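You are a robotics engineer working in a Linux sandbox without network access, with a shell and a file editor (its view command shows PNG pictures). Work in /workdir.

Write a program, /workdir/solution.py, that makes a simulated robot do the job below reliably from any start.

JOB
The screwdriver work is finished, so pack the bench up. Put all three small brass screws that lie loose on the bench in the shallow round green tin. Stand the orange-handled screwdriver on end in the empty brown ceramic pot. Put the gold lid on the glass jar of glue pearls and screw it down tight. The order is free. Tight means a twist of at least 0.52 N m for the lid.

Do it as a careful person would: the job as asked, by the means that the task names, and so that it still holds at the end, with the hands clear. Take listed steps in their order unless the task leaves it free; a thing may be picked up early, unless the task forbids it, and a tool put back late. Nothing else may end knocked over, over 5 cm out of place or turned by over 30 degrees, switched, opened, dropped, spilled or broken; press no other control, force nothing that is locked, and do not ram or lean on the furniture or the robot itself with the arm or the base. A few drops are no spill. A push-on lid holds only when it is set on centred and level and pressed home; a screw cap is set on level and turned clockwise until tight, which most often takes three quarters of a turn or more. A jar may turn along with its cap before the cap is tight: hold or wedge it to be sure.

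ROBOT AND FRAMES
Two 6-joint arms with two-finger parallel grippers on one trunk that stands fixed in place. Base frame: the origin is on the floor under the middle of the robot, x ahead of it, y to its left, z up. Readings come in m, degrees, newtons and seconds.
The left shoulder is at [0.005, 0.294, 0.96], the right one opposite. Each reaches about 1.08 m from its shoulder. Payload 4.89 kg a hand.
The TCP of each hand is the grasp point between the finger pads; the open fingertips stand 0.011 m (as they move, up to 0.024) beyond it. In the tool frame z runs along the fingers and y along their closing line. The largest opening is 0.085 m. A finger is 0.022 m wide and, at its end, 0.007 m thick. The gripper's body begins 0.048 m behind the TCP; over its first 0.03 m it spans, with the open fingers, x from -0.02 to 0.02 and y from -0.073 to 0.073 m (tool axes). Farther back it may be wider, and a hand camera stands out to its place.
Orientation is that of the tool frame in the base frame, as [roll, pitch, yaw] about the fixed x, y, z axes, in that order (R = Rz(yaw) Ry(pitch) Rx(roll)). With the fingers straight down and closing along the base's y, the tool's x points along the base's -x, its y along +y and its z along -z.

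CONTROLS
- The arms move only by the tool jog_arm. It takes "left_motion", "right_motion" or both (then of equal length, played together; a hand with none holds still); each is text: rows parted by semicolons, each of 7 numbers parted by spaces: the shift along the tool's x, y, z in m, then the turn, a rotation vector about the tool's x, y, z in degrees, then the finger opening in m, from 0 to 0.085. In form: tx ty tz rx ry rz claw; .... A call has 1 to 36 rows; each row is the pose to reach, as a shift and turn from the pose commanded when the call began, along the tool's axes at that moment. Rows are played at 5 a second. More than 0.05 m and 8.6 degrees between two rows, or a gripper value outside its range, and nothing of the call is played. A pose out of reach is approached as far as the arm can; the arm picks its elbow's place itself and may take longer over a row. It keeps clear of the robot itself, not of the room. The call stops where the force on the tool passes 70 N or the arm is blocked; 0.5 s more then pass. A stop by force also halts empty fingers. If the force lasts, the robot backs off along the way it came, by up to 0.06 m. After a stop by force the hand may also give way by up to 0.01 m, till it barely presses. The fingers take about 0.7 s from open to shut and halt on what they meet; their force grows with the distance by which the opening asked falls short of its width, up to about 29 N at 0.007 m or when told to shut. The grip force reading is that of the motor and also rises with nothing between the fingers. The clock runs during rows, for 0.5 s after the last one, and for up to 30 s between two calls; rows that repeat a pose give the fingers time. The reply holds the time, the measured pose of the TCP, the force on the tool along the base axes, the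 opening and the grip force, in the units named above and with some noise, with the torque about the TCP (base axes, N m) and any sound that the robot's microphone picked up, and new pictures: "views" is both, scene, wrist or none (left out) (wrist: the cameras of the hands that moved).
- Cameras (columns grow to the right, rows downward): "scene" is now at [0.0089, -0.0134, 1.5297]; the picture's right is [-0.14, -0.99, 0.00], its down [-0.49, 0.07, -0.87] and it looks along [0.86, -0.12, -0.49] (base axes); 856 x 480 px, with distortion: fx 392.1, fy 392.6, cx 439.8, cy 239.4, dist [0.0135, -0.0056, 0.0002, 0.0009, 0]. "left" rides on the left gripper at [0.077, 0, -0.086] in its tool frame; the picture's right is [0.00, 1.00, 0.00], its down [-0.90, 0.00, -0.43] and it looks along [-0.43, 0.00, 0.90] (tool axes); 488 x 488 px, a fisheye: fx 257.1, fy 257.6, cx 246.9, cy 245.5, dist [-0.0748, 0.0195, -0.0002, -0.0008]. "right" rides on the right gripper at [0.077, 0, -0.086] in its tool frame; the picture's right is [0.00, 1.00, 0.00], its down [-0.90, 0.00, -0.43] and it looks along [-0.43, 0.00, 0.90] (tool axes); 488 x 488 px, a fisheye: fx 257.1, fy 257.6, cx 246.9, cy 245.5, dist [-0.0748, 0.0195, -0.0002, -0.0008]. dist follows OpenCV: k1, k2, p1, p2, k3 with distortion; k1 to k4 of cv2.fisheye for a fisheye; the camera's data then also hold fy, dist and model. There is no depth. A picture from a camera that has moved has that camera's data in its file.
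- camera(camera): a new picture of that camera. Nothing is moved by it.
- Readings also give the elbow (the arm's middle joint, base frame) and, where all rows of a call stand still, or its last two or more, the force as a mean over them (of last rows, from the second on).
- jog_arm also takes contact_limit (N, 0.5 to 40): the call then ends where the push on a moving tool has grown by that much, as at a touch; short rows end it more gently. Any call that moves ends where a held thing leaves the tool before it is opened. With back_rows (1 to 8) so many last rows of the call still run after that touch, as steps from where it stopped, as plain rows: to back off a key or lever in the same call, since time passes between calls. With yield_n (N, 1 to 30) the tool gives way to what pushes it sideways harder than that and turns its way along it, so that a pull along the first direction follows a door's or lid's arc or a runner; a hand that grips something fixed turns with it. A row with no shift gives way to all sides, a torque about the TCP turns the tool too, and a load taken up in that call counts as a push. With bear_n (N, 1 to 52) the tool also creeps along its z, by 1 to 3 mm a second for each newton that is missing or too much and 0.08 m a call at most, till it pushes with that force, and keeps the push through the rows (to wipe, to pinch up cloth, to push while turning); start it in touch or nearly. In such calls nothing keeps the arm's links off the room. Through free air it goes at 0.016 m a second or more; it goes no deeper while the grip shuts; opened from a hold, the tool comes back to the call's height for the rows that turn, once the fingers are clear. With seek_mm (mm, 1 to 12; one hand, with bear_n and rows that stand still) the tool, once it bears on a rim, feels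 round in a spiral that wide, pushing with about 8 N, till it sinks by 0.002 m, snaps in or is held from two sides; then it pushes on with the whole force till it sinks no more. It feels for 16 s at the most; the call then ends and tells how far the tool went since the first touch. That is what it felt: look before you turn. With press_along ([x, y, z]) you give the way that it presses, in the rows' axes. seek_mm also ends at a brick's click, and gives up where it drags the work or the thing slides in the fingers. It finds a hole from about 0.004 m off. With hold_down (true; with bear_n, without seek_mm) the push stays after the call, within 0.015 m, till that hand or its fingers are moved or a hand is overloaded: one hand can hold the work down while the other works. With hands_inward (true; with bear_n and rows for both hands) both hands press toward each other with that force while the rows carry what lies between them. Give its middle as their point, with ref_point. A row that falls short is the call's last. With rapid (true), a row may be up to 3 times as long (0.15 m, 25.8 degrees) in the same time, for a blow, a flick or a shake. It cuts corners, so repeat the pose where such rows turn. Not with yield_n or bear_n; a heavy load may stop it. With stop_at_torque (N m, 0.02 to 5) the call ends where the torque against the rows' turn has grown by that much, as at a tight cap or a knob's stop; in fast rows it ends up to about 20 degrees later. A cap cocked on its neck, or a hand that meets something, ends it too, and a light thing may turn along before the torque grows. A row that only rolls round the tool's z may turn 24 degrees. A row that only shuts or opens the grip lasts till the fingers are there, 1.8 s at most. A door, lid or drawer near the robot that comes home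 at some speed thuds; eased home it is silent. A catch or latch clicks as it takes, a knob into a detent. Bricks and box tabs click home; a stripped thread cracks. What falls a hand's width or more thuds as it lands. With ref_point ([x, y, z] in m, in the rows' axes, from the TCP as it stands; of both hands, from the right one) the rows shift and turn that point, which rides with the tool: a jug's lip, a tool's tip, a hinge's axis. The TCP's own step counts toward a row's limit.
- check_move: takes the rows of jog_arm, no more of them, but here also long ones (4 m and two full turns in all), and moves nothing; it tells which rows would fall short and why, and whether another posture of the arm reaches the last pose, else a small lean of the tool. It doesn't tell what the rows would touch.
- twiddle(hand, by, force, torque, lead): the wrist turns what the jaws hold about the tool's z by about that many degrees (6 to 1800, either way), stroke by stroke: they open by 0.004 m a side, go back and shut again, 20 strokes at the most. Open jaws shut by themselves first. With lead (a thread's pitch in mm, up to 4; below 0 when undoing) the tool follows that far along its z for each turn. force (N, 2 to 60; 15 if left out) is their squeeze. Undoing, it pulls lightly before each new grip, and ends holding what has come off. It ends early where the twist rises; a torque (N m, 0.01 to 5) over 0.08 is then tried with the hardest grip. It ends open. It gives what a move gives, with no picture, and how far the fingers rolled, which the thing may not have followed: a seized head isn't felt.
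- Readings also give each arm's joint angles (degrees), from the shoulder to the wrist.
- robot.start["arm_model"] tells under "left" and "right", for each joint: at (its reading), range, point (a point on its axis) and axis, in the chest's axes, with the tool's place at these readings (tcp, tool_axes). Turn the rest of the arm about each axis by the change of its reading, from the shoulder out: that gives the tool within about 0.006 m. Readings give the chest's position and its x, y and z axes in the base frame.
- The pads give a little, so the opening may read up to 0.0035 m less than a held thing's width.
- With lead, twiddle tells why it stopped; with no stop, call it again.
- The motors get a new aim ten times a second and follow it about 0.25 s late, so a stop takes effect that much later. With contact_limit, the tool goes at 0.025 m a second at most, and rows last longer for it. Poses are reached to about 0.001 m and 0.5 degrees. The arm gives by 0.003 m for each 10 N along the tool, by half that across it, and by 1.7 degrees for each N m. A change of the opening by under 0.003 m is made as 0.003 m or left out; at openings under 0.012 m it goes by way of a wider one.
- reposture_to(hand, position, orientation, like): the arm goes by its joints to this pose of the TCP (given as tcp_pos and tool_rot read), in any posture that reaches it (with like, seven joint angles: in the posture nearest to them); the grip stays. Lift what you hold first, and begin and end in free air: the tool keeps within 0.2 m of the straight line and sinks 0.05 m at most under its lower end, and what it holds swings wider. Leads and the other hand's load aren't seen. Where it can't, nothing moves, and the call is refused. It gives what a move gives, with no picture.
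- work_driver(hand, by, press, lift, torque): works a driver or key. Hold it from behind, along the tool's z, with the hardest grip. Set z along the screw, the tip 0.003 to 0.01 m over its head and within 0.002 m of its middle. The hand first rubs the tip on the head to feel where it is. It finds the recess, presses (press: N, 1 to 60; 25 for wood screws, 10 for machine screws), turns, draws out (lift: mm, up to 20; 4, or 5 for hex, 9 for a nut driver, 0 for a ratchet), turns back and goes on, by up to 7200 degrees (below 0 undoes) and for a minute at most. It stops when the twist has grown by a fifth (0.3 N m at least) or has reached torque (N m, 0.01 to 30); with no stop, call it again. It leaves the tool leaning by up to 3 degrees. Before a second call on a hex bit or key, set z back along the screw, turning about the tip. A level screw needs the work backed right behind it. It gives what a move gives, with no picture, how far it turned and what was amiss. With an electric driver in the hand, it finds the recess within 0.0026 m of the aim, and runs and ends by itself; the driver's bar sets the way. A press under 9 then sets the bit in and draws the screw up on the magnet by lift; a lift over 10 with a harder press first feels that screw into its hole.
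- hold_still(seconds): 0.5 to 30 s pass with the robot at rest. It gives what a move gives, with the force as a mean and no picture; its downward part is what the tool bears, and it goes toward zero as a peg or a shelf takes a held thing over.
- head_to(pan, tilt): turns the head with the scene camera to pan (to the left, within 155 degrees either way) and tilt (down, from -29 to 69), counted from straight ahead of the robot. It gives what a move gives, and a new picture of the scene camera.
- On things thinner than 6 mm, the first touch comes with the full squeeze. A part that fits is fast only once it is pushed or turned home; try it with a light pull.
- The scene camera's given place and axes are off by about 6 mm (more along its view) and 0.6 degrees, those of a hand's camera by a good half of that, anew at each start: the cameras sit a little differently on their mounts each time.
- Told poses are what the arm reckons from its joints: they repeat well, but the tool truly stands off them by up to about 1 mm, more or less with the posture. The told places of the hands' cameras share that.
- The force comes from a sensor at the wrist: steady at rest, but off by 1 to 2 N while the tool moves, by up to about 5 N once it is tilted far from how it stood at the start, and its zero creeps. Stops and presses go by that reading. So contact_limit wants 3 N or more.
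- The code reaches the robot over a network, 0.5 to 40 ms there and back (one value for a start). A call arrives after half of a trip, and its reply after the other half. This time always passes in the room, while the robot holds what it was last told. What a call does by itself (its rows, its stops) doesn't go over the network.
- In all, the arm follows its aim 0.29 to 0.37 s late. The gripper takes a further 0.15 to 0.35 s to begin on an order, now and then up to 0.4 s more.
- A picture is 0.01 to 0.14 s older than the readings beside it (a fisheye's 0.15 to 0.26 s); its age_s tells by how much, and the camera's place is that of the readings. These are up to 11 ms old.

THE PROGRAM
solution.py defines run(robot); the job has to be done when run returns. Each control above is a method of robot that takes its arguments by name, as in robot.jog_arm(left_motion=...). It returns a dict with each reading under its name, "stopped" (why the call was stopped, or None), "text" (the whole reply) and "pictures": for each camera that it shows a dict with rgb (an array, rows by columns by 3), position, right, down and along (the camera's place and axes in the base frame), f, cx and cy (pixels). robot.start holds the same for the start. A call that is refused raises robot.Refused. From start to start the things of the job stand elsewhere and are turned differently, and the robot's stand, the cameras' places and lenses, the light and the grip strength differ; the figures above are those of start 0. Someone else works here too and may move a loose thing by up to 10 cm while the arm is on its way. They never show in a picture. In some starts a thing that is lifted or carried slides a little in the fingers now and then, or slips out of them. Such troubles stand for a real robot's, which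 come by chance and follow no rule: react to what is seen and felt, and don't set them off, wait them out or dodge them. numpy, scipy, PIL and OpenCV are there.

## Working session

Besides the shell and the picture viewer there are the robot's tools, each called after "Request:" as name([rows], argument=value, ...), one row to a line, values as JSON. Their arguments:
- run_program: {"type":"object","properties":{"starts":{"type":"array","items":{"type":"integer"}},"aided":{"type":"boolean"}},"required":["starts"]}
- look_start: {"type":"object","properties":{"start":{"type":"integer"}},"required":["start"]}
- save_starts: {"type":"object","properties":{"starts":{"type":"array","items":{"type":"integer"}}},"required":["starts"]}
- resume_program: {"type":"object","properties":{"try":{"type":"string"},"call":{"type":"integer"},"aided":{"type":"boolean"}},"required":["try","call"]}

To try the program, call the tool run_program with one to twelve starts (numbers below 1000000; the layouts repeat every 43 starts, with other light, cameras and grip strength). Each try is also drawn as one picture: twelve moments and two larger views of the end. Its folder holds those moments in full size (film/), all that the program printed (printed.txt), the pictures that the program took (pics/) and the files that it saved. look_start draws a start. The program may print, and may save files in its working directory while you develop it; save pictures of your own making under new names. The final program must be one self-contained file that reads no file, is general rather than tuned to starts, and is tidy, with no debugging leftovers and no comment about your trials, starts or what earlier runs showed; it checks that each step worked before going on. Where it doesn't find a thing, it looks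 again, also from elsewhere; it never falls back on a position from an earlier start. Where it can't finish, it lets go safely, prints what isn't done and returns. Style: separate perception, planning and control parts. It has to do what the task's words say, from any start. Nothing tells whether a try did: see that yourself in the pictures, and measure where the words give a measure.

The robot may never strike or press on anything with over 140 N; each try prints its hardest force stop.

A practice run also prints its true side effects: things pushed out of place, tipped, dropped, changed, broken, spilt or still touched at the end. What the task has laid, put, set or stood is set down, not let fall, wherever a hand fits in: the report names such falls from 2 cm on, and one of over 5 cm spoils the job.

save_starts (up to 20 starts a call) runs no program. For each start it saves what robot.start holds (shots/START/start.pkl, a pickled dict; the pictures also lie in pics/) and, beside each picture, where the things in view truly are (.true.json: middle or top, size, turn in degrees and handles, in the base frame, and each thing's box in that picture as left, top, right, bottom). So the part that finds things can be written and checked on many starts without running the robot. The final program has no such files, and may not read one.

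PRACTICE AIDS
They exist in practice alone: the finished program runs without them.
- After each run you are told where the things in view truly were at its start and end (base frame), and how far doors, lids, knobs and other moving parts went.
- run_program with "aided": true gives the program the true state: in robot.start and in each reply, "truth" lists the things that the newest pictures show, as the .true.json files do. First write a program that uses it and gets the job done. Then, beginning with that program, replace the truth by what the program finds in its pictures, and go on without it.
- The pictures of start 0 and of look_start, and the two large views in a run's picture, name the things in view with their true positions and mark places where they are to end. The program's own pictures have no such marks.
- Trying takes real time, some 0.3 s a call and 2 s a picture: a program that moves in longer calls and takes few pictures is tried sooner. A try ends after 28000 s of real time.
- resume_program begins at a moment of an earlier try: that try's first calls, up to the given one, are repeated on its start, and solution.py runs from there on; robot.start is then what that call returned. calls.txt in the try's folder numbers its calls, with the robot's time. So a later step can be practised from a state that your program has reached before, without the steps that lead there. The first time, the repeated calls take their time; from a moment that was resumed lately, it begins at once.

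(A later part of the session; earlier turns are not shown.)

```bash
cd /workdir && ls -la src dev && cat src/00_head.py src/10_geometry.py src/15_shapes.py src/20_view.py
```

```text
dev:
total 12828
drwxr-xr-x 4 agent agent    4096 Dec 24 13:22 .
drwxr-xr-x 9 agent agent    4096 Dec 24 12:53 ..
drwxr-xr-x 2 agent agent    4096 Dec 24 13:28 benches
-rw-r--r-- 1 agent agent    1575 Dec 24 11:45 collect.py
-rw-r--r-- 1 agent agent    1645 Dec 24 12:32 collect2.py
-rw-r--r-- 1 agent agent    6377 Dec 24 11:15 core.py
drwxr-xr-x 2 agent agent    4096 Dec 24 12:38 data
-rw-r--r-- 1 agent agent     890 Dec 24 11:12 e1.py
-rw-r--r-- 1 agent agent    1064 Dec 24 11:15 e2.py
-rw-r--r-- 1 agent agent    2094 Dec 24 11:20 e3.py
-rw-r--r-- 1 agent agent     959 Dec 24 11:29 e4.py
-rw-r--r-- 1 agent agent    2155 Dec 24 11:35 e5.py
-rw-r--r-- 1 agent agent     815 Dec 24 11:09 kin.pkl
-rw-r--r-- 1 agent agent    2033 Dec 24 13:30 lib.py
-rw-r--r-- 1 agent agent 3585267 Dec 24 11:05 m0.png
-rw-r--r-- 1 agent agent 3503857 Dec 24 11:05 m1.png
-rw-r--r-- 1 agent agent 3508730 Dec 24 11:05 m2.png
-rw-r--r-- 1 agent agent     581 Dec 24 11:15 mont.py
-rw-r--r-- 1 agent agent     920 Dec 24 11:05 montage.py
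-rw-r--r-- 1 agent agent    6253 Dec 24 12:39 mounts.pkl
-rw-r--r-- 1 agent agent    1472 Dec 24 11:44 t1.py
-rw-r--r-- 1 agent agent      31 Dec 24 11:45 trouble.py
-rw-r--r-- 1 agent agent     601 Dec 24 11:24 util.py
-rw-r--r-- 1 agent agent  110373 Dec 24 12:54 v.png
-rw-r--r-- 1 agent agent 2327449 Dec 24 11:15 v2.png

src:
total 80
drwxr-xr-x 2 agent agent  4096 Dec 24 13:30 .
drwxr-xr-x 9 agent agent  4096 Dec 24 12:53 ..
-rw-r--r-- 1 agent agent   564 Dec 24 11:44 00_head.py
-rw-r--r-- 1 agent agent  4036 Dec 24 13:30 10_geometry.py
-rw-r--r-- 1 agent agent  1870 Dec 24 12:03 15_shapes.py
-rw-r--r-- 1 agent agent  5832 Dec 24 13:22 20_view.py
-rw-r--r-- 1 agent agent  3340 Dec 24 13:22 21_calib.py
-rw-r--r-- 1 agent agent 10437 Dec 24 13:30 22_kinds.py
-rw-r--r-- 1 agent agent  6590 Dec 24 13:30 24_bench.py
-rw-r--r-- 1 agent agent  5159 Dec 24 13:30 30_arm.py
-rw-r--r-- 1 agent agent 14515 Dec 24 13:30 40_planner.py
-rw-r--r-- 1 agent agent  3219 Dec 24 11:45 50_control.py
"""Packs up the bench: screws into the tin, screwdriver into the pot, lid tight on the glue jar.

The file has five parts: geometry, perception (pictures to a model of the bench), planning (that
model to reachable, collision-free poses), control (poses to robot calls) and the job itself.
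Lengths are in metres, angles in degrees, positions in the robot's base frame.
"""
import itertools
import math
from dataclasses import dataclass, field, replace

import cv2
import numpy as np
from scipy import ndimage, optimize
from scipy.spatial.transform import Rotation


# ======================================================================================
# Geometry
# ======================================================================================

FORWARD, LEFT, UP = np.eye(3)


class Trouble(Exception):
    """A step did not work out; the job puts itself in order and tries again."""


def unit(vector):
    return np.asarray(vector, float) / np.linalg.norm(vector)


def wrap(angle):
    return (angle + 180.0) % 360.0 - 180.0


def direction(heading):
    """Level unit vector(s) at the given heading(s)."""
    angle = np.radians(heading)
    return np.stack([np.cos(angle), np.sin(angle), np.zeros_like(angle)], axis=-1)


def heading_of(vector):
    return math.degrees(math.atan2(vector[1], vector[0]))


def apart(a, b):
    """Level distance between two points."""
    return math.hypot(a[0] - b[0], a[1] - b[1])


def at_height(point, z):
    return np.array([point[0], point[1], z])


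def turn(axis, angle):
    return Rotation.from_rotvec(unit(axis) * angle, degrees=True).as_matrix()


def tool_axes(heading, lean=0.0, roll=0.0):
    """Fingers down, closing across `heading`, the camera on the side that faces away from it.

    `lean` swings the fingers toward the heading, `roll` swings them to its left.
    """
    angles = np.stack(np.broadcast_arrays(180.0 - roll, lean, heading + 180.0), axis=-1)
    return Rotation.from_euler("xyz", angles, degrees=True).as_matrix()


def make_pose(position, axes):
    """One pose, or a stack of them."""
    position = np.asarray(position, float)
    pose = np.zeros(np.broadcast_shapes(position.shape[:-1], axes.shape[:-2]) + (4, 4))
    pose[..., :3, :3], pose[..., :3, 3], pose[..., 3, 3] = axes, position, 1.0
    return pose


def level_pose(position, heading):
    return make_pose(position, turn(UP, heading))


def pose_holding(point, axes, local):
    """The pose with these axes that brings the tool-frame point `local` to `point`."""
    return make_pose(point - np.einsum("...ij,...j->...i", axes, local), axes)


def shifted(pose, shift):
    return make_pose(pose[..., :3, 3] + shift, pose[..., :3, :3])


def backed(pose, distance):
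    """The pose drawn back along its own z."""
    return shifted(pose, -distance * pose[..., :3, 2])


def rolled(pose, angle):
    """The pose turned about its own z: clockwise from above when the fingers point down."""
    return make_pose(pose[:3, 3], pose[:3, :3] @ turn(UP, angle))


def transform(pose, points):
    return np.asarray(points) @ np.swapaxes(pose[..., :3, :3], -1, -2) + pose[..., None, :3, 3]


def combinations_of(*choices):
    """All combinations of the choices, as one flat array for each of them."""
    return [values.ravel() for values in np.meshgrid(*map(np.asarray, choices), indexing="ij")]


def pose_gap(a, b):
    """Distance and angle between two poses."""
    cosine = (np.trace(a[:3, :3].T @ b[:3, :3]) - 1) / 2
    return np.linalg.norm(b[:3, 3] - a[:3, 3]), math.degrees(math.acos(np.clip(cosine, -1, 1)))


def straight(start, end, step=0.03, swing=6.0):
    """Evenly spaced poses on the straight way from `start` (left out) to `end`."""
    length, angle = pose_gap(start, end)
    count = max(1, math.ceil(length / step), math.ceil(angle / swing))
    share = np.arange(1, count + 1)[:, None] / count
    rotation = Rotation.from_matrix(start[:3, :3].T @ end[:3, :3]).as_rotvec()
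    poses = np.tile(np.eye(4), (count, 1, 1))
    poses[:, :3, :3] = start[:3, :3] @ Rotation.from_rotvec(share * rotation).as_matrix()
    poses[:, :3, 3] = start[:3, 3] + share * (end[:3, 3] - start[:3, 3])
    return poses


def through(stations, step=0.03, swing=6.0):
    """Poses along straight legs between the stations, the first one left out."""
    return np.concatenate([straight(a, b, step, swing) for a, b in zip(stations, stations[1:])])


def balls_along(start, end, radius, count):
    """Rows of (x, y, z, radius) for balls strung from `start` to `end`."""
    return np.column_stack([np.linspace(start, end, count), np.full(count, radius)])



OPEN = 0.085
CAMERA_PLACE = np.array([0.077, 0.0, -0.086])
CAMERA_AXES = np.column_stack([LEFT, unit([-0.90, 0.0, -0.43]), unit([-0.43, 0.0, 0.90])])
IMAGE_CIRCLE = 264


def fingertip(opening):
    """How far the fingertips stand beyond the TCP; they advance as the fingers close."""
    return float(np.interp(opening, [0.015, 0.03, 0.045, 0.058, 0.07, 0.085],
                           [0.0242, 0.0234, 0.0215, 0.0191, 0.0157, 0.0107]))


def finger_balls(opening):
    """The two pads and their backing, as balls in the tool frame."""
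    tip, half = fingertip(opening), opening / 2
    parts = []
    for side in (-1, 1):
        pad, back = side * (half + 0.0035), side * (half + 0.007)
        for x in (-0.0075, 0.0, 0.0075):
            parts.append(balls_along([x, pad, tip - 0.0035], [x, pad, tip - 0.012], 0.0037, 2))
        for x in (-0.0045, 0.0045):
            parts.append(balls_along([x, back, tip - 0.012], [x, back, tip - 0.034], 0.007, 4))
    return np.vstack(parts)


def hand_balls(opening):
    """Linkages, body and camera, as balls in the tool frame."""
    tip, half = fingertip(opening), opening / 2
    parts = [balls_along([0, 0, -0.11], [0, 0, -0.20], 0.042, 5),
             balls_along([0.035, 0, -0.105], [0.06, 0, -0.10], 0.013, 2),
             [[0, 0, -0.08, 0.031], [-0.032, 0, -0.095, 0.02], [0.081, 0, -0.096, 0.023]]]
    for side in (-1, 1):
        parts.append([[0, side * 0.02, -0.066, 0.019], [0, side * 0.022, -0.09, 0.023]])
        for x in (-0.007, 0.007):
            parts.append(balls_along([x, side * (half + 0.02), tip - 0.05],
                                     [x, side * (0.054 + 0.1 * half), -0.074 - 0.3 * half], 0.012, 4))
            parts.append(balls_along([x, side * (half + 0.008), tip - 0.046],
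                                     [x, side * 0.02, -0.06], 0.011, 3))
    return np.vstack(parts)


# ======================================================================================
# Perception
# ======================================================================================

ROUGH_BENCH_HEIGHT = 0.935
TIN_FLOOR = 0.004
POT_FLOOR = 0.006
SCREW_AREA = 0.00017


def ramp(values, low, high):
    return np.clip((values - low) / (high - low), 0.0, 1.0).astype(np.float32)


def blur(image, sigma):
    return cv2.GaussianBlur(image.astype(np.float32), (0, 0), sigma)


def shrink(mask, cells):
    return cv2.erode(mask.astype(np.uint8), np.ones((2 * cells + 1,) * 2, np.uint8)) > 0


def peak(score):
    """Index of the largest value, to a fraction of a cell, and that value."""
    top = np.array(np.unravel_index(np.argmax(score), score.shape))
    index = top.astype(float)
    for axis, step in enumerate(np.eye(2, dtype=int)):
        if 0 < top[axis] < score.shape[axis] - 1:
            before, at, after = (score[tuple(top + k * step)] for k in (-1, 0, 1))
            index[axis] += 0.5 * (after - before) / (2 * at - before - after + 1e-9)
    return index, float(score[tuple(top)])


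@dataclass(frozen=True)
class Grid:
    """A level raster over the bench: rows run along x, columns along y."""
    corner: tuple
    shape: tuple
    cell: float

    @classmethod
    def between(cls, low, high, cell):
        return cls((low[0], low[1]), tuple(round((high[i] - low[i]) / cell) + 1 for i in (0, 1)), cell)

    @classmethod
    def around(cls, point, radius, cell):
        return cls.between(np.subtract(point[:2], radius), np.add(point[:2], radius), cell)

    def with_cell(self, cell):
        return Grid.between(self.corner, self.place(np.subtract(self.shape, 1), 0.0), cell)

    def place(self, index, z):
        level = np.asarray(index, float) * self.cell + self.corner
        return np.concatenate([level, np.full(level.shape[:-1] + (1,), z)], axis=-1)

    def index(self, points):
        return (np.asarray(points)[..., :2] - self.corner) / self.cell

    def points(self, z):
        return self.place(np.moveaxis(np.indices(self.shape), 0, -1), z)


class Lens:
    """A hand camera's fisheye optics, and how its true mount differs from the told one."""

    def __init__(self, picture):
        self.focal = np.array([picture["f"], picture["fy"]])
        self.centre = np.array([picture["cx"], picture["cy"]])
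        self.bend = [*picture["dist"][3::-1], 1.0]
        self.mount = np.zeros(6)

    def _spread(self, angle):
        return angle * np.polyval(self.bend, angle ** 2)

    def pixels(self, local):
        aside = np.hypot(local[..., 0], local[..., 1]) + 1e-9
        scale = self._spread(np.arctan2(aside, local[..., 2])) / aside
        return local[..., :2] * scale[..., None] * self.focal + self.centre

    def rays(self, pixels):
        flat = (np.asarray(pixels, float) - self.centre) / self.focal
        spread, angles = np.linalg.norm(flat, axis=-1, keepdims=True) + 1e-9, np.linspace(0, 1.2, 400)
        angle = np.interp(spread, self._spread(angles), angles)
        return np.concatenate([flat / spread * np.sin(angle), np.cos(angle)], axis=-1)


class View:
    """One picture, with the parts masked out that show the robot's own hand.

    Three of its tones are log ratios to the bench's colour, which takes out exposure and colour
    cast: lighter, redder (red over green) and yellower (green over blue). The fourth marks glare.
    """

    def __init__(self, picture, lens, opening):
        self.lens = lens
        self.told = make_pose(picture["position"], np.column_stack(
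            [picture["right"], picture["down"], picture["along"]]))
        red, green, blue = np.moveaxis(np.log(picture["rgb"].astype(np.float32) + 8.0), -1, 0)
        self.clear = np.ones(red.shape, np.uint8)
        self._mask_hand(opening)
        tones = np.dstack([(red + green + blue) / 3, red - green, green - blue])
        wooden = (self.clear > 0) & (red > green + 0.04) & (green > blue + 0.08) & (green > math.log(55))
        tones -= np.median(tones[wooden if wooden.any() else self.clear > 0], axis=0)
        self.tones = np.dstack([tones, ramp(np.minimum(red, green), math.log(235), math.log(252))])

    def _mask_hand(self, opening):
        rows, columns = np.indices(self.clear.shape)
        self.clear[np.hypot(columns - self.lens.centre[0], rows - self.lens.centre[1]) > IMAGE_CIRCLE] = 0
        balls = np.vstack([finger_balls(opening), hand_balls(opening)])
        local = (balls[:, :3] - CAMERA_PLACE) @ CAMERA_AXES
        for centre, radius in zip(local, balls[:, 3]):
            distance = np.linalg.norm(centre)
            if centre[2] > 0.4 * distance and distance > 2 * radius:
                size = self.lens.focal[0] * math.asin((radius + 0.002) / distance)
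                cv2.circle(self.clear, tuple(int(v) for v in self.lens.pixels(centre)), int(size), 0, -1)

    @property
    def pose(self):
        mount = self.lens.mount
        return self.told @ make_pose(mount[:3], Rotation.from_rotvec(mount[3:]).as_matrix())

    def pixels(self, points):
        pose = self.pose
        return self.lens.pixels((points - pose[:3, 3]) @ pose[:3, :3])

    def sample(self, points):
        """The tones seen at a two-dimensional array of points, and which of them are in sight."""
        where = self.pixels(points).astype(np.float32)
        return (cv2.remap(self.tones, where, None, cv2.INTER_LINEAR, borderMode=cv2.BORDER_REPLICATE),
                cv2.remap(self.clear, where, None, cv2.INTER_NEAREST) > 0)

    def trust(self, points):
        """How much this view counts at the points: most where it looks steeply and from near by."""
        sight = self.pose[:3, 3] - points
        distance = np.linalg.norm(sight, axis=-1)
        return (np.maximum(sight[..., 2], 0.0) / distance) ** 3 * (0.25 / distance) ** 2
```

```bash
cd /workdir && cat src/21_calib.py src/22_kinds.py
```

```text
def match_specks(views, grid, level, half=10, reach=14):
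    """Specks of the bench top that show in two views: the views' numbers and the specks' rays."""
    points, plans = grid.points(level), []
    for view in views:
        tones, seen = view.sample(points)
        grey, eye = tones[..., 0], view.pose[:3, 3]
        seen &= np.linalg.norm(points - eye, axis=-1) < 1.5 * (eye[2] - level)
        calm = shrink(seen & (np.abs(blur(grey, 3) - blur(grey, 12)) < 0.12), half)
        plans.append((blur(grey, 1) - blur(grey, 5), calm))
    numbers, rays, size = [], [], half + reach
    for pair in itertools.combinations(range(len(views)), 2):
        (first, calm), (second, also_calm) = (plans[number] for number in pair)
        usable = np.pad((calm & also_calm)[size:-size, size:-size], size).astype(np.uint8)
        corners = cv2.goodFeaturesToTrack(first, 60, 0.03, 12, mask=usable, blockSize=5)
        for column, row in [] if corners is None else corners[:, 0].astype(int):
            index, likeness = peak(cv2.matchTemplate(
                second[row - size:row + size + 1, column - size:column + size + 1],
                first[row - half:row + half + 1, column - half:column + half + 1], cv2.TM_CCOEFF_NORMED))
            if likeness > 0.7:
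                places = grid.place([(row, column), index - reach + (row, column)], level)
                numbers.append(pair)
                rays.append([(place - views[number].pose[:3, 3]) @ views[number].pose[:3, :3]
                             for number, place in zip(pair, places)])
    return np.array(numbers, int).reshape(-1, 2), np.array(rays).reshape(-1, 2, 3)


def calibrate(views, grid, level):
    """Corrects the cameras' mounts until the views agree on the specks; returns the bench's height.

    Each view may also stand off by a little on its own, as the arm does from posture to posture.
    """
    numbers, rays = match_specks(views, grid, level)
    lenses = list(dict.fromkeys(view.lens for view in views))
    owner = [lenses.index(view.lens) for view in views]
    told = np.array([view.told for view in views])
    spread = np.concatenate([[0.001], np.tile([0.003] * 3 + [0.005] * 3, len(lenses)),
                             np.full(3 * len(views), 0.0005)])

    def unpack(guess):
        rise, mounts, offsets = np.split(guess * spread, [1, 1 + 6 * len(lenses)])
        return level + rise[0], mounts.reshape(-1, 6), offsets.reshape(-1, 3)

    def gaps(guess):
        height, mounts, offsets = unpack(guess)
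        eyes = told[:, :3, 3] + np.einsum("vij,vj->vi", told[:, :3, :3], mounts[owner, :3]) + offsets
        axes = told[:, :3, :3] @ Rotation.from_rotvec(mounts[owner, 3:]).as_matrix()
        sight = np.einsum("mkij,mkj->mki", axes[numbers], rays)
        hits = eyes[numbers] + sight * (height - eyes[numbers][..., 2:]) / sight[..., 2:]
        return hits[:, 0, :2] - hits[:, 1, :2]

    guess = np.zeros(len(spread))
    for tolerance in (0.008, 0.004, 0.002, 0.001, 0.0007, 0.0007):
        weights = 1 / (1 + np.sum(gaps(guess) ** 2, axis=1, keepdims=True) / tolerance ** 2) / 0.0005
        guess = optimize.least_squares(lambda x: np.concatenate([(gaps(x) * weights).ravel(), x]), guess).x
    height, mounts, _ = unpack(guess)
    for lens, mount in zip(lenses, mounts):
        lens.mount = mount
    return height


def green_cue(tones, cell):
    return ramp(-tones[..., 1], 0.16, 0.3)


def gold_cue(tones, cell):
    yellow = ramp(tones[..., 2], 0.04, 0.22) * ramp(-tones[..., 1], -0.14, -0.06)
    return np.maximum(yellow, tones[..., 3])


def hollow_cue(tones, cell):
    """Brown and in deep shade, with the shade's edge brought out."""
    light = tones[..., 0]
    shade = (ramp(-light, 0.3, 0.9) + ramp(blur(light, 0.003 / cell) - light, -0.12, 0.12)) / 2
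    return shade * ramp(-np.abs(blur(tones[..., 1], 0.002 / cell)), -0.2, -0.1)


def orange_cue(tones, cell):
    return ramp(tones[..., 1], 0.1, 0.22)


def rubber_cue(tones, cell):
    return ramp(-tones[..., 2], 0.06, 0.14) * ramp(-tones[..., 0], 0.1, 0.35)


def speck_cue(tones, cell):
    """Whatever stands out from the surface around it in shade or hue."""
    coarse = cv2.resize(tones, None, fx=cell / 0.005, fy=cell / 0.005, interpolation=cv2.INTER_AREA)
    around = cv2.resize(cv2.medianBlur(coarse, 5), tones.shape[1::-1])
    light, _, yellow, _ = np.moveaxis(tones - around, -1, 0)
    return ramp(np.hypot(light / 0.4, yellow / 0.17), 0.25, 1.0)


def brass_cue(tones, cell):
    """Specks with some yellow close by; the glints amid them are filled in."""
    window = np.ones((2 * round(0.0016 / cell) + 1,) * 2, np.uint8)
    yellow = cv2.dilate(blur(tones[..., 2], 0.001 / cell) + tones[..., 3], window)
    return cv2.morphologyEx(speck_cue(tones, cell), cv2.MORPH_CLOSE, window) * ramp(yellow, -0.05, 0.05)


def clutter_cue(tones, cell):
    """Whatever is not plain bench top."""
    light, red, yellow, _ = np.moveaxis(tones, -1, 0)
    foreign = np.maximum(ramp(np.hypot(red, yellow), 0.08, 0.16), ramp(-light, 0.6, 1.0))
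    return np.maximum(speck_cue(tones, cell), foreign)


def merge(views, grid, z, cues):
    """Each cue on the level plane at height z, averaged over the views."""
    points = grid.points(z)
    totals, weights = np.zeros((len(cues), *grid.shape), np.float32), np.full(grid.shape, 0.01, np.float32)
    for view in views:
        tones, seen = view.sample(points)
        weight = view.trust(points) * shrink(seen, 2)
        totals += [weight * cue(tones, grid.cell) for cue in cues]
        weights += weight
    return dict(zip(cues, totals / weights))


@dataclass(frozen=True)
class Round:
    """A kind of upright round thing: its size, and the rings of a cue that mark it at some height.

    Each band is (inner radius, outer radius, weight). A full fit scores about 1.
    """
    name: str
    radius: float
    height: float
    hollow: bool
    marked_at: float
    cue: object
    bands: tuple
    least_fit: float

    def distance(self, local):
        aside = np.hypot(local[..., 0], local[..., 1]) - self.radius
        aside, above = np.abs(aside + 0.002) - 0.002 if self.hollow else aside, local[..., 2] - self.height
        return np.hypot(np.maximum(aside, 0), np.maximum(above, 0)) + np.minimum(np.maximum(aside, above), 0)

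    def balls(self):
        ring = direction(np.arange(0.0, 360.0, 30.0)) * (self.radius - 0.007)
        heights = np.linspace(0.007, self.height - 0.007, math.ceil(self.height / 0.03))
        return np.array([[x, y, z, 0.007] for x, y, _ in ring for z in heights])

    def _fits(self, views, grid, level):
        half = math.ceil(max(outer for _, outer, _ in self.bands) / grid.cell) + 1
        radius = np.hypot(*np.mgrid[-half:half + 1, -half:half + 1]) * grid.cell
        rings = [ramp(np.minimum(radius - inner, outer - radius), -grid.cell / 2, grid.cell / 2)
                 for inner, outer, _ in self.bands]
        kernel = sum(ring / ring.sum() * weight for ring, (*_, weight) in zip(rings, self.bands))
        points = grid.points(level + self.marked_at)
        total, weights = np.zeros(grid.shape), np.full(grid.shape, 0.01)
        for view in views:
            tones, seen = view.sample(points)
            in_sight = cv2.filter2D(seen.astype(np.float32), -1, np.abs(kernel) / np.abs(kernel).sum())
            weight = view.trust(points) * ramp(in_sight, 0.5, 0.9) ** 2
            fit = cv2.filter2D(self.cue(tones, grid.cell) * seen, -1, kernel) / np.maximum(in_sight, 0.7)
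            total, weights = total + weight * fit, weights + weight
        return total / weights

    def sightings(self, views, area, level, allowed):
        """Yields the best place for such a thing among the allowed cells, and the fit there."""
        rough = area.place(peak(self._fits(views, area, level) * allowed)[0], level)
        close = Grid.around(rough, self.radius + 0.025, 0.0005)
        nearby = np.linalg.norm(close.points(level) - rough, axis=-1) < 0.008
        index, fit = peak(self._fits(views, close, level) * nearby)
        yield level_pose(close.place(index, level), 0.0), fit


@dataclass(frozen=True)
class Patch:
    """A strip on both sides of a long thing's axis, from `start` to `end` as seen from its middle."""
    cue: object
    start: float
    end: float
    outer: float
    inner: float = 0.0

    def mean(self, marks, grid, middles, heading):
        """The cue's mean over the strip, for each of the places given for the thing's middle."""
        along = np.linspace(self.start, self.end, 11)[1::2, None, None] * direction(heading)
        across = np.linspace(self.inner, self.outer, 5)[1::2, None] * direction(heading + 90.0)
        offsets = (along + np.vstack([-across, across])).reshape(-1, 3)
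        where = grid.index(middles[:, None] + offsets)[..., ::-1].astype(np.float32)
        return cv2.remap(marks[self.cue], where, None, cv2.INTER_LINEAR).mean(axis=1)


@dataclass(frozen=True)
class Long:
    """A kind of long thing that lies flat: patches that must show their cue, and some that must not.

    `spine` lists (place along the axis, radius); `blank` pairs each patch with its weight.
    """
    name: str
    length: float
    axis_height: float
    spine: tuple
    marked: tuple
    blank: tuple
    least_fit: float

    def balls(self):
        return np.array([[along, 0.0, self.axis_height, radius] for along, radius in self.spine])

    def distance(self, local):
        return np.min([np.linalg.norm(local - ball[:3], axis=-1) - ball[3] for ball in self.balls()], axis=0)

    def _fits(self, marks, grid, middles, headings):
        fits = []
        for heading in headings:
            marked = [patch.mean(marks, grid, middles, heading) for patch in self.marked]
            spoilt = sum(weight * patch.mean(marks, grid, middles, heading) for patch, weight in self.blank)
            fits.append((np.mean(marked, axis=0) + np.min(marked, axis=0)) / 2 - spoilt)
        return np.array(fits)

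    def sightings(self, views, area, level, allowed):
        """Yields places for such a thing among the allowed cells, the best first, and their fits."""
        patches = self.marked + tuple(patch for patch, _ in self.blank)
        marks = merge(views, area, level + self.axis_height, list({patch.cue for patch in patches}))
        marks = {cue: mark * allowed for cue, mark in marks.items()}
        promise = marks[next(patch.cue for patch in self.marked if patch.start < 0 < patch.end)].ravel()
        strongest = np.argsort(promise)[-30000:]
        middles = area.points(level).reshape(-1, 3)[strongest[promise[strongest] > 0.25]]
        if not len(middles):
            return
        step = math.degrees(0.005 / self.length)
        headings = np.arange(0.0, 360.0, step)
        fits = self._fits(marks, area, middles, headings)
        while len(middles):
            row, column = np.unravel_index(np.argmax(fits), fits.shape)
            places = Grid.around(middles[column], 0.003, 0.0005).points(level).reshape(-1, 3)
            turns = headings[row] + np.linspace(-step, step, 13)
            fine = self._fits(marks, area, places, turns)
            row, column = np.unravel_index(np.argmax(fine), fine.shape)
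            frame = level_pose(places[column], turns[row])
            yield frame, float(fine[row, column])
            local = transform(np.linalg.inv(frame), area.points(level + self.axis_height))
            taken = (np.abs(local[..., 0]) < self.length / 2 + 0.002) & (np.abs(local[..., 1]) < 0.005)
            marks = {cue: mark * ~taken for cue, mark in marks.items()}
            along, across, _ = transform(np.linalg.inv(frame), middles).T
            others = np.hypot(along / 0.8, across / 0.3) > self.length
            middles, fits = middles[others], fits[:, others]


TIN = Round("tin", 0.044, 0.02, True, 0.02, green_cue,
            ((0.0, 0.038, 0.3), (0.038, 0.044, 0.7), (0.044, 0.05, -0.7), (0.05, 0.06, -0.3)), 0.45)
POT = Round("pot", 0.03, 0.085, True, 0.085, hollow_cue,
            ((0.0, 0.023, 0.4), (0.023, 0.026, 0.9), (0.026, 0.029, -1.3)), 0.5)
JAR = Round("jar", 0.034, 0.108, False, 0.092, gold_cue,
            ((0.021, 0.0255, -0.7), (0.0258, 0.0288, 1.4), (0.029, 0.034, -0.7)), 0.33)
LID = Round("lid", 0.029, 0.015, False, 0.013, gold_cue,
            ((0.0, 0.025, 0.4), (0.025, 0.0285, 0.6), (0.0285, 0.032, -0.6), (0.032, 0.04, -0.4)), 0.38)
SHUT_JAR = replace(LID, name="jar", radius=0.034, height=0.115, marked_at=0.111)
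FULL_POT = replace(POT, radius=0.04, height=0.21, hollow=False)
DRIVER = Long("screwdriver", 0.204, 0.0155,
              ((-0.087, 0.015), (-0.07, 0.017), (-0.053, 0.017), (-0.036, 0.015), (-0.022, 0.0135),
               (-0.01, 0.0135), *((along, 0.005) for along in np.linspace(0.01, 0.098, 9))),
              (Patch(orange_cue, -0.102, -0.086, 0.013), Patch(rubber_cue, -0.085, -0.024, 0.013),
               Patch(orange_cue, -0.023, 0.001, 0.0125), Patch(speck_cue, 0.005, 0.1, 0.0025)),
              ((Patch(orange_cue, -0.084, -0.026, 0.02), 0.3), (Patch(orange_cue, 0.003, 0.012, 0.016), 0.3),
               (Patch(speck_cue, 0.02, 0.1, 0.012, 0.007), 0.4)), 0.33)
SCREW = Long("screw", 0.029, 0.004, ((-0.011, 0.0035), (-0.004, 0.0035), (0.003, 0.004), (0.01, 0.006)),
             (Patch(brass_cue, -0.013, -0.006, 0.0018), Patch(brass_cue, -0.006, 0.001, 0.0022),
              Patch(brass_cue, 0.001, 0.008, 0.0024), Patch(brass_cue, 0.008, 0.013, 0.0045)),
             ((Patch(clutter_cue, -0.016, 0.004, 0.009, 0.0055), 0.45),
              (Patch(clutter_cue, 0.004, 0.016, 0.011, 0.0075), 0.45),
              (Patch(clutter_cue, -0.024, -0.017, 0.004), 0.35), (Patch(clutter_cue, 0.017, 0.024, 0.004), 0.35),
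              (Patch(clutter_cue, -0.025, 0.025, 0.022, 0.011), 0.6)), 0.2)
```

```bash
cd /workdir && cat src/24_bench.py src/30_arm.py
```

```text
@dataclass(eq=False)
class Thing:
    """One thing of the job. Its frame lies under its middle, x along its axis (toward a tip or head)."""
    kind: object
    frame: np.ndarray
    fit: float = 1.0

    @property
    def place(self):
        return self.frame[:3, 3]

    @property
    def heading(self):
        return heading_of(self.frame[:3, 0])

    def distance(self, points):
        return self.kind.distance(transform(np.linalg.inv(self.frame), points))


def sweep_heights(views, grid, level, tallest=0.1, step=0.003):
    """For each cell, the height at which the views' edges fall together; 0 where none do."""
    heights, points, plans = np.arange(0.0, tallest, step), grid.points(level), []
    for view in views:
        tones, seen = view.sample(points)
        detail = blur(tones[..., 0], 0.001 / grid.cell) - blur(tones[..., 0], 0.004 / grid.cell)
        detail /= np.sqrt(blur(detail ** 2, 0.005 / grid.cell) + 0.04 ** 2)
        weight = np.sqrt(view.trust(points)) * shrink(seen, 3)
        plans.append(np.dstack([detail * weight, weight]).astype(np.float32))
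    agreement = []
    for height in heights:
        layers = []
        for view, plan in zip(views, plans):
            eye = view.pose[:3, 3]
            scale = 1 - height / (eye[2] - level)
            toward_eye = np.column_stack([scale * np.eye(2), grid.index(eye)[::-1] * (1 - scale)])
            layers.append(cv2.warpAffine(plan, toward_eye, grid.shape[::-1]))
        pairs = blur(np.sum(layers, axis=0) ** 2 - np.sum(np.square(layers), axis=0), 0.006 / grid.cell)
        agreement.append(pairs[..., 0] / (pairs[..., 1] + 0.02))
    return np.where(np.max(agreement, axis=0) > 0.22, heights[np.argmax(agreement, axis=0)], 0.0)


def smooth_relief(heights, raised, cell):
    """Drops crumbs, fills gaps, and gives each raised cell the median height of those around it."""
    raised = ndimage.binary_opening(raised, np.ones((3, 3)))
    window, median = round(0.04 / cell), np.zeros(heights.shape)
    count = ndimage.uniform_filter(raised.astype(float), window)
    for height in np.unique(heights[raised]):
        as_high = ndimage.uniform_filter((raised & (heights >= height)).astype(float), window)
        median[as_high > 0.5 * count + 1e-6] = height
    filled = ndimage.binary_fill_holes(ndimage.binary_closing(raised, np.ones((window // 3,) * 2)))
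    pieces, _ = ndimage.label(filled)
    return median * filled * (np.bincount(pieces.ravel())[pieces] * cell ** 2 > 0.0006)


class Bench:
    """What is known of the bench: its top, the fixed clutter on it and the things of the job."""

    AREA = Grid.between((0.52, -0.72), (1.14, 0.56), 0.002)

    def __init__(self):
        self.level, self.edge = ROUGH_BENCH_HEIGHT, self.AREA.corner[0]
        self.relief = np.zeros(self.AREA.shape)
        self.things = []

    def all_of(self, kind):
        return [thing for thing in self.things if thing.kind.name == kind.name]

    def clearance(self, points, but=()):
        """Distance from the points to the nearest thing of the job."""
        distances = [thing.distance(points) for thing in self.things if thing not in but]
        return np.min(distances + [np.ones(points.shape[:-1])], axis=0)

    def covered(self, points, margin):
        """Which points of the top lie under or within `margin` of a thing other than a screw."""
        covered = np.zeros(points.shape[:-1], bool)
        for thing in self.things:
            if isinstance(thing.kind, Round):
                covered |= np.linalg.norm((points - thing.place)[..., :2], axis=-1) < thing.kind.radius + margin
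            elif thing.kind is DRIVER:
                covered |= thing.distance(points + DRIVER.axis_height * UP) < margin
        return covered

    def relief_at(self, points):
        return ndimage.map_coordinates(self.relief, np.moveaxis(self.AREA.index(points), -1, 0), order=0)

    def calibrate(self, views):
        self.level = calibrate(views, self.AREA.with_cell(0.001), self.level)

    def map_clutter(self, views):
        points, cell = self.AREA.points(self.level), self.AREA.cell
        clutter = merge(views, self.AREA, self.level, [clutter_cue])[clutter_cue]
        in_view = np.any([view.sample(points)[1] for view in views], axis=0)
        self.edge = points[np.argmax(np.median(np.where(in_view, clutter, 1.0), axis=1) < 0.3), 0, 0]
        heights = sweep_heights(views, self.AREA, self.level)
        raised = (heights > 0.005) & (blur(clutter, 0.006 / cell) > 0.22) & (points[..., 0] > self.edge + 0.03)
        self.relief = smooth_relief(heights, raised & ~self.covered(points, 0.015), cell)

    def sight(self, views, kind, near=None, within=0.0):
        """The things of this kind that the views show, anywhere or within a distance of a point."""
        if near is None:
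            area = self.AREA.with_cell(0.001) if kind is SCREW else self.AREA
        else:
            area = Grid.around(near, within + (DRIVER.length / 2 if kind is DRIVER else 0.06), 0.001)
        points = area.points(self.level)
        allowed = np.ones(area.shape, bool)
        if kind is SCREW:
            allowed = (points[..., 0] > self.edge + 0.002) & ~self.covered(points, 0.004)
        found = []
        for frame, fit in itertools.islice(kind.sightings(views, area, self.level, allowed), 10 if kind is SCREW else 1):
            on_top = kind is not SCREW or self.relief_at(frame[None, :3, 3])[0] < 0.015
            if fit > kind.least_fit and on_top and (near is None or apart(frame[:3, 3], near) < within):
                found.append(Thing(kind, frame, fit))
        return sorted(found, key=lambda thing: -thing.fit)


def screws_in(tin, view):
    """The middles of the screws that lie in the tin; screws that touch share one."""
    grid = Grid.around(tin.place, TIN.radius, 0.0005)
    points = grid.points(tin.place[2] + TIN_FLOOR + SCREW.axis_height)
    tones, seen = view.sample(points)
    eye = view.pose[:3, 3]
    at_rim = points + (eye - points) * (tin.place[2] + TIN.height - points[..., 2:]) / (eye[2] - points[..., 2:])
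    inside = np.maximum(*(np.linalg.norm((p - tin.place)[..., :2], axis=-1) for p in (points, at_rim))) < 0.04
    brass = seen & inside & (blur(green_cue(tones, grid.cell), 1.5) < 0.5)
    pieces, count = ndimage.label(ndimage.binary_closing(brass, np.ones((5, 5))))
    middles = []
    for piece in range(1, count + 1):
        share = np.sum(pieces == piece) * grid.cell ** 2 / SCREW_AREA
        if share > 0.3:
            middles += [points[pieces == piece].mean(axis=0)] * max(1, round(share))
    return middles

# ======================================================================================
# Planning
# ======================================================================================

TURNING_JOINTS = [0, 1, 3, 4, 5, 6]
PARKED = np.array([-48.0, -12.0, 84.0, 72.0, 90.0, -48.0])
HOVER = 0.06
COLLAR = -0.007
LID_GRIP = 0.0215
JAR_GRIP = 0.085
transfer_cost = [0]


def release_opening(kind):
    return {SCREW.name: 0.022, DRIVER.name: 0.04}.get(kind.name) or min(OPEN, 2 * kind.radius + 0.016)


class Arm:
    """Closed-form kinematics of one six-joint arm, for batches of postures or poses."""

    def __init__(self, start, side):
        model, chest = start["arm_model"][side], np.array(start["chest position"])
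        point = np.array(model["point"])[TURNING_JOINTS] + chest
        axis = np.array(model["axis"])[TURNING_JOINTS]
        reach = np.array(model["tcp"]) + chest - point[4]
        self.mirror = 1 if side == "left" else -1
        self.base = point[0]
        self.upper = np.linalg.norm(np.cross(point[2] - point[1], axis[1]))
        self.fore = np.linalg.norm(np.cross(point[3] - point[2], axis[1]))
        self.upper_offset = (point[1] - point[0]) @ axis[1]
        self.wrist_offset = (point[4] - point[0]) @ axis[1]
        self.wrist, self.tool = abs(reach @ axis[4]), abs(reach @ axis[5])
        self.limits = np.array(model["range"])[TURNING_JOINTS]

    def _chain(self, joints):
        angle = np.radians(joints)[..., None]
        out = direction(-self.mirror * joints[..., 0])
        across = np.cross(UP, out)

        def pitched(pitch):
            return out * np.sin(pitch) + UP * np.cos(pitch)

        shoulder, bend, pitch, swing, spin = (angle[..., i, :] for i in range(1, 6))
        elbow = self.base + self.upper * pitched(shoulder)
        first = elbow + self.fore * pitched(shoulder + bend)
        second = first + self.wrist_offset * across
        link = pitched(shoulder + bend - pitch + np.pi / 2)
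        third = second + self.wrist * link
        z = -pitched(shoulder + bend - pitch) * np.sin(swing) - self.mirror * across * np.cos(swing)
        x = -link * np.cos(spin) + self.mirror * np.cross(z, link) * np.sin(spin)
        return across, elbow, first, second, third, x, z

    def poses(self, joints):
        *_, third, x, z = self._chain(joints)
        poses = np.zeros(joints.shape[:-1] + (4, 4))
        poses[..., :3, :] = np.stack([x, np.cross(z, x), z, third + self.tool * z], axis=-1)
        poses[..., 3, 3] = 1.0
        return poses

    def link_balls(self, joints):
        """Centres (..., n, 3) and radii (n,) of balls that cover the links."""
        across, elbow, first, second, third, _, _ = self._chain(joints)
        shoulder, knee = self.base + self.upper_offset * across, elbow + self.upper_offset * across
        centres = [shoulder + (knee - shoulder) * t for t in (0.4, 0.6, 0.8, 1.0)]
        centres += [elbow + (first - elbow) * t for t in np.linspace(0, 1, 8)]
        centres += [(first + second) / 2, second, (second + third) / 2, third]
        radii = [0.06] * 3 + [0.08, 0.08] + [0.05] * 6 + [0.062, 0.048, 0.064, 0.048, 0.064]
        return np.stack(centres, axis=-2), np.array(radii)

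    def solve(self, poses, wrist=1):
        """Elbow-up joint angles for the poses, NaN where out of reach; `wrist` -1 flips the wrist."""
        x, z = poses[..., :3, 0], poses[..., :3, 2]
        centre = poses[..., :3, 3] - self.tool * z - self.base

        def dot(a, b):
            return np.sum(a * b, axis=-1)

        with np.errstate(invalid="ignore"):
            heading = np.arctan2(centre[..., 1], centre[..., 0]) - np.arcsin(
                self.wrist_offset / np.hypot(centre[..., 0], centre[..., 1]))
            out = direction(np.degrees(heading))
            swing = wrist * np.arccos(np.clip(-self.mirror * dot(z, np.cross(UP, out)), -1, 1))
            dip = np.arctan2(-wrist * dot(z, out), -wrist * z[..., 2])
            link = out * np.cos(dip)[..., None] - UP * np.sin(dip)[..., None]
            end = centre - self.wrist * link
            ahead, above = dot(end, out), end[..., 2]
            bend = np.arccos((ahead ** 2 + above ** 2 - self.upper ** 2 - self.fore ** 2)
                             / (2 * self.upper * self.fore))
            shoulder = np.arctan2(ahead, above) - np.arctan2(
                self.fore * np.sin(bend), self.upper + self.fore * np.cos(bend))
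            spin = np.arctan2(self.mirror * dot(x, np.cross(z, link)), -dot(x, link))
            joints = np.degrees(np.stack([-self.mirror * heading, shoulder, bend,
                                          shoulder + bend - dip, swing, spin], axis=-1))
            middle = self.limits.mean(axis=1)
            return middle + wrap(joints - middle)

    def slack(self, joints):
        """Degrees left to the nearest joint limit or singular posture; negative if unusable."""
        to_limit = np.minimum(joints - self.limits[:, 0], self.limits[:, 1] - joints).min(axis=-1)
        to_singular = np.minimum(joints[..., 2] - 8.0, np.abs(joints[..., 4]) - 10.0)
        return np.nan_to_num(np.minimum(to_limit, to_singular) - 4.0, nan=-90.0)
```

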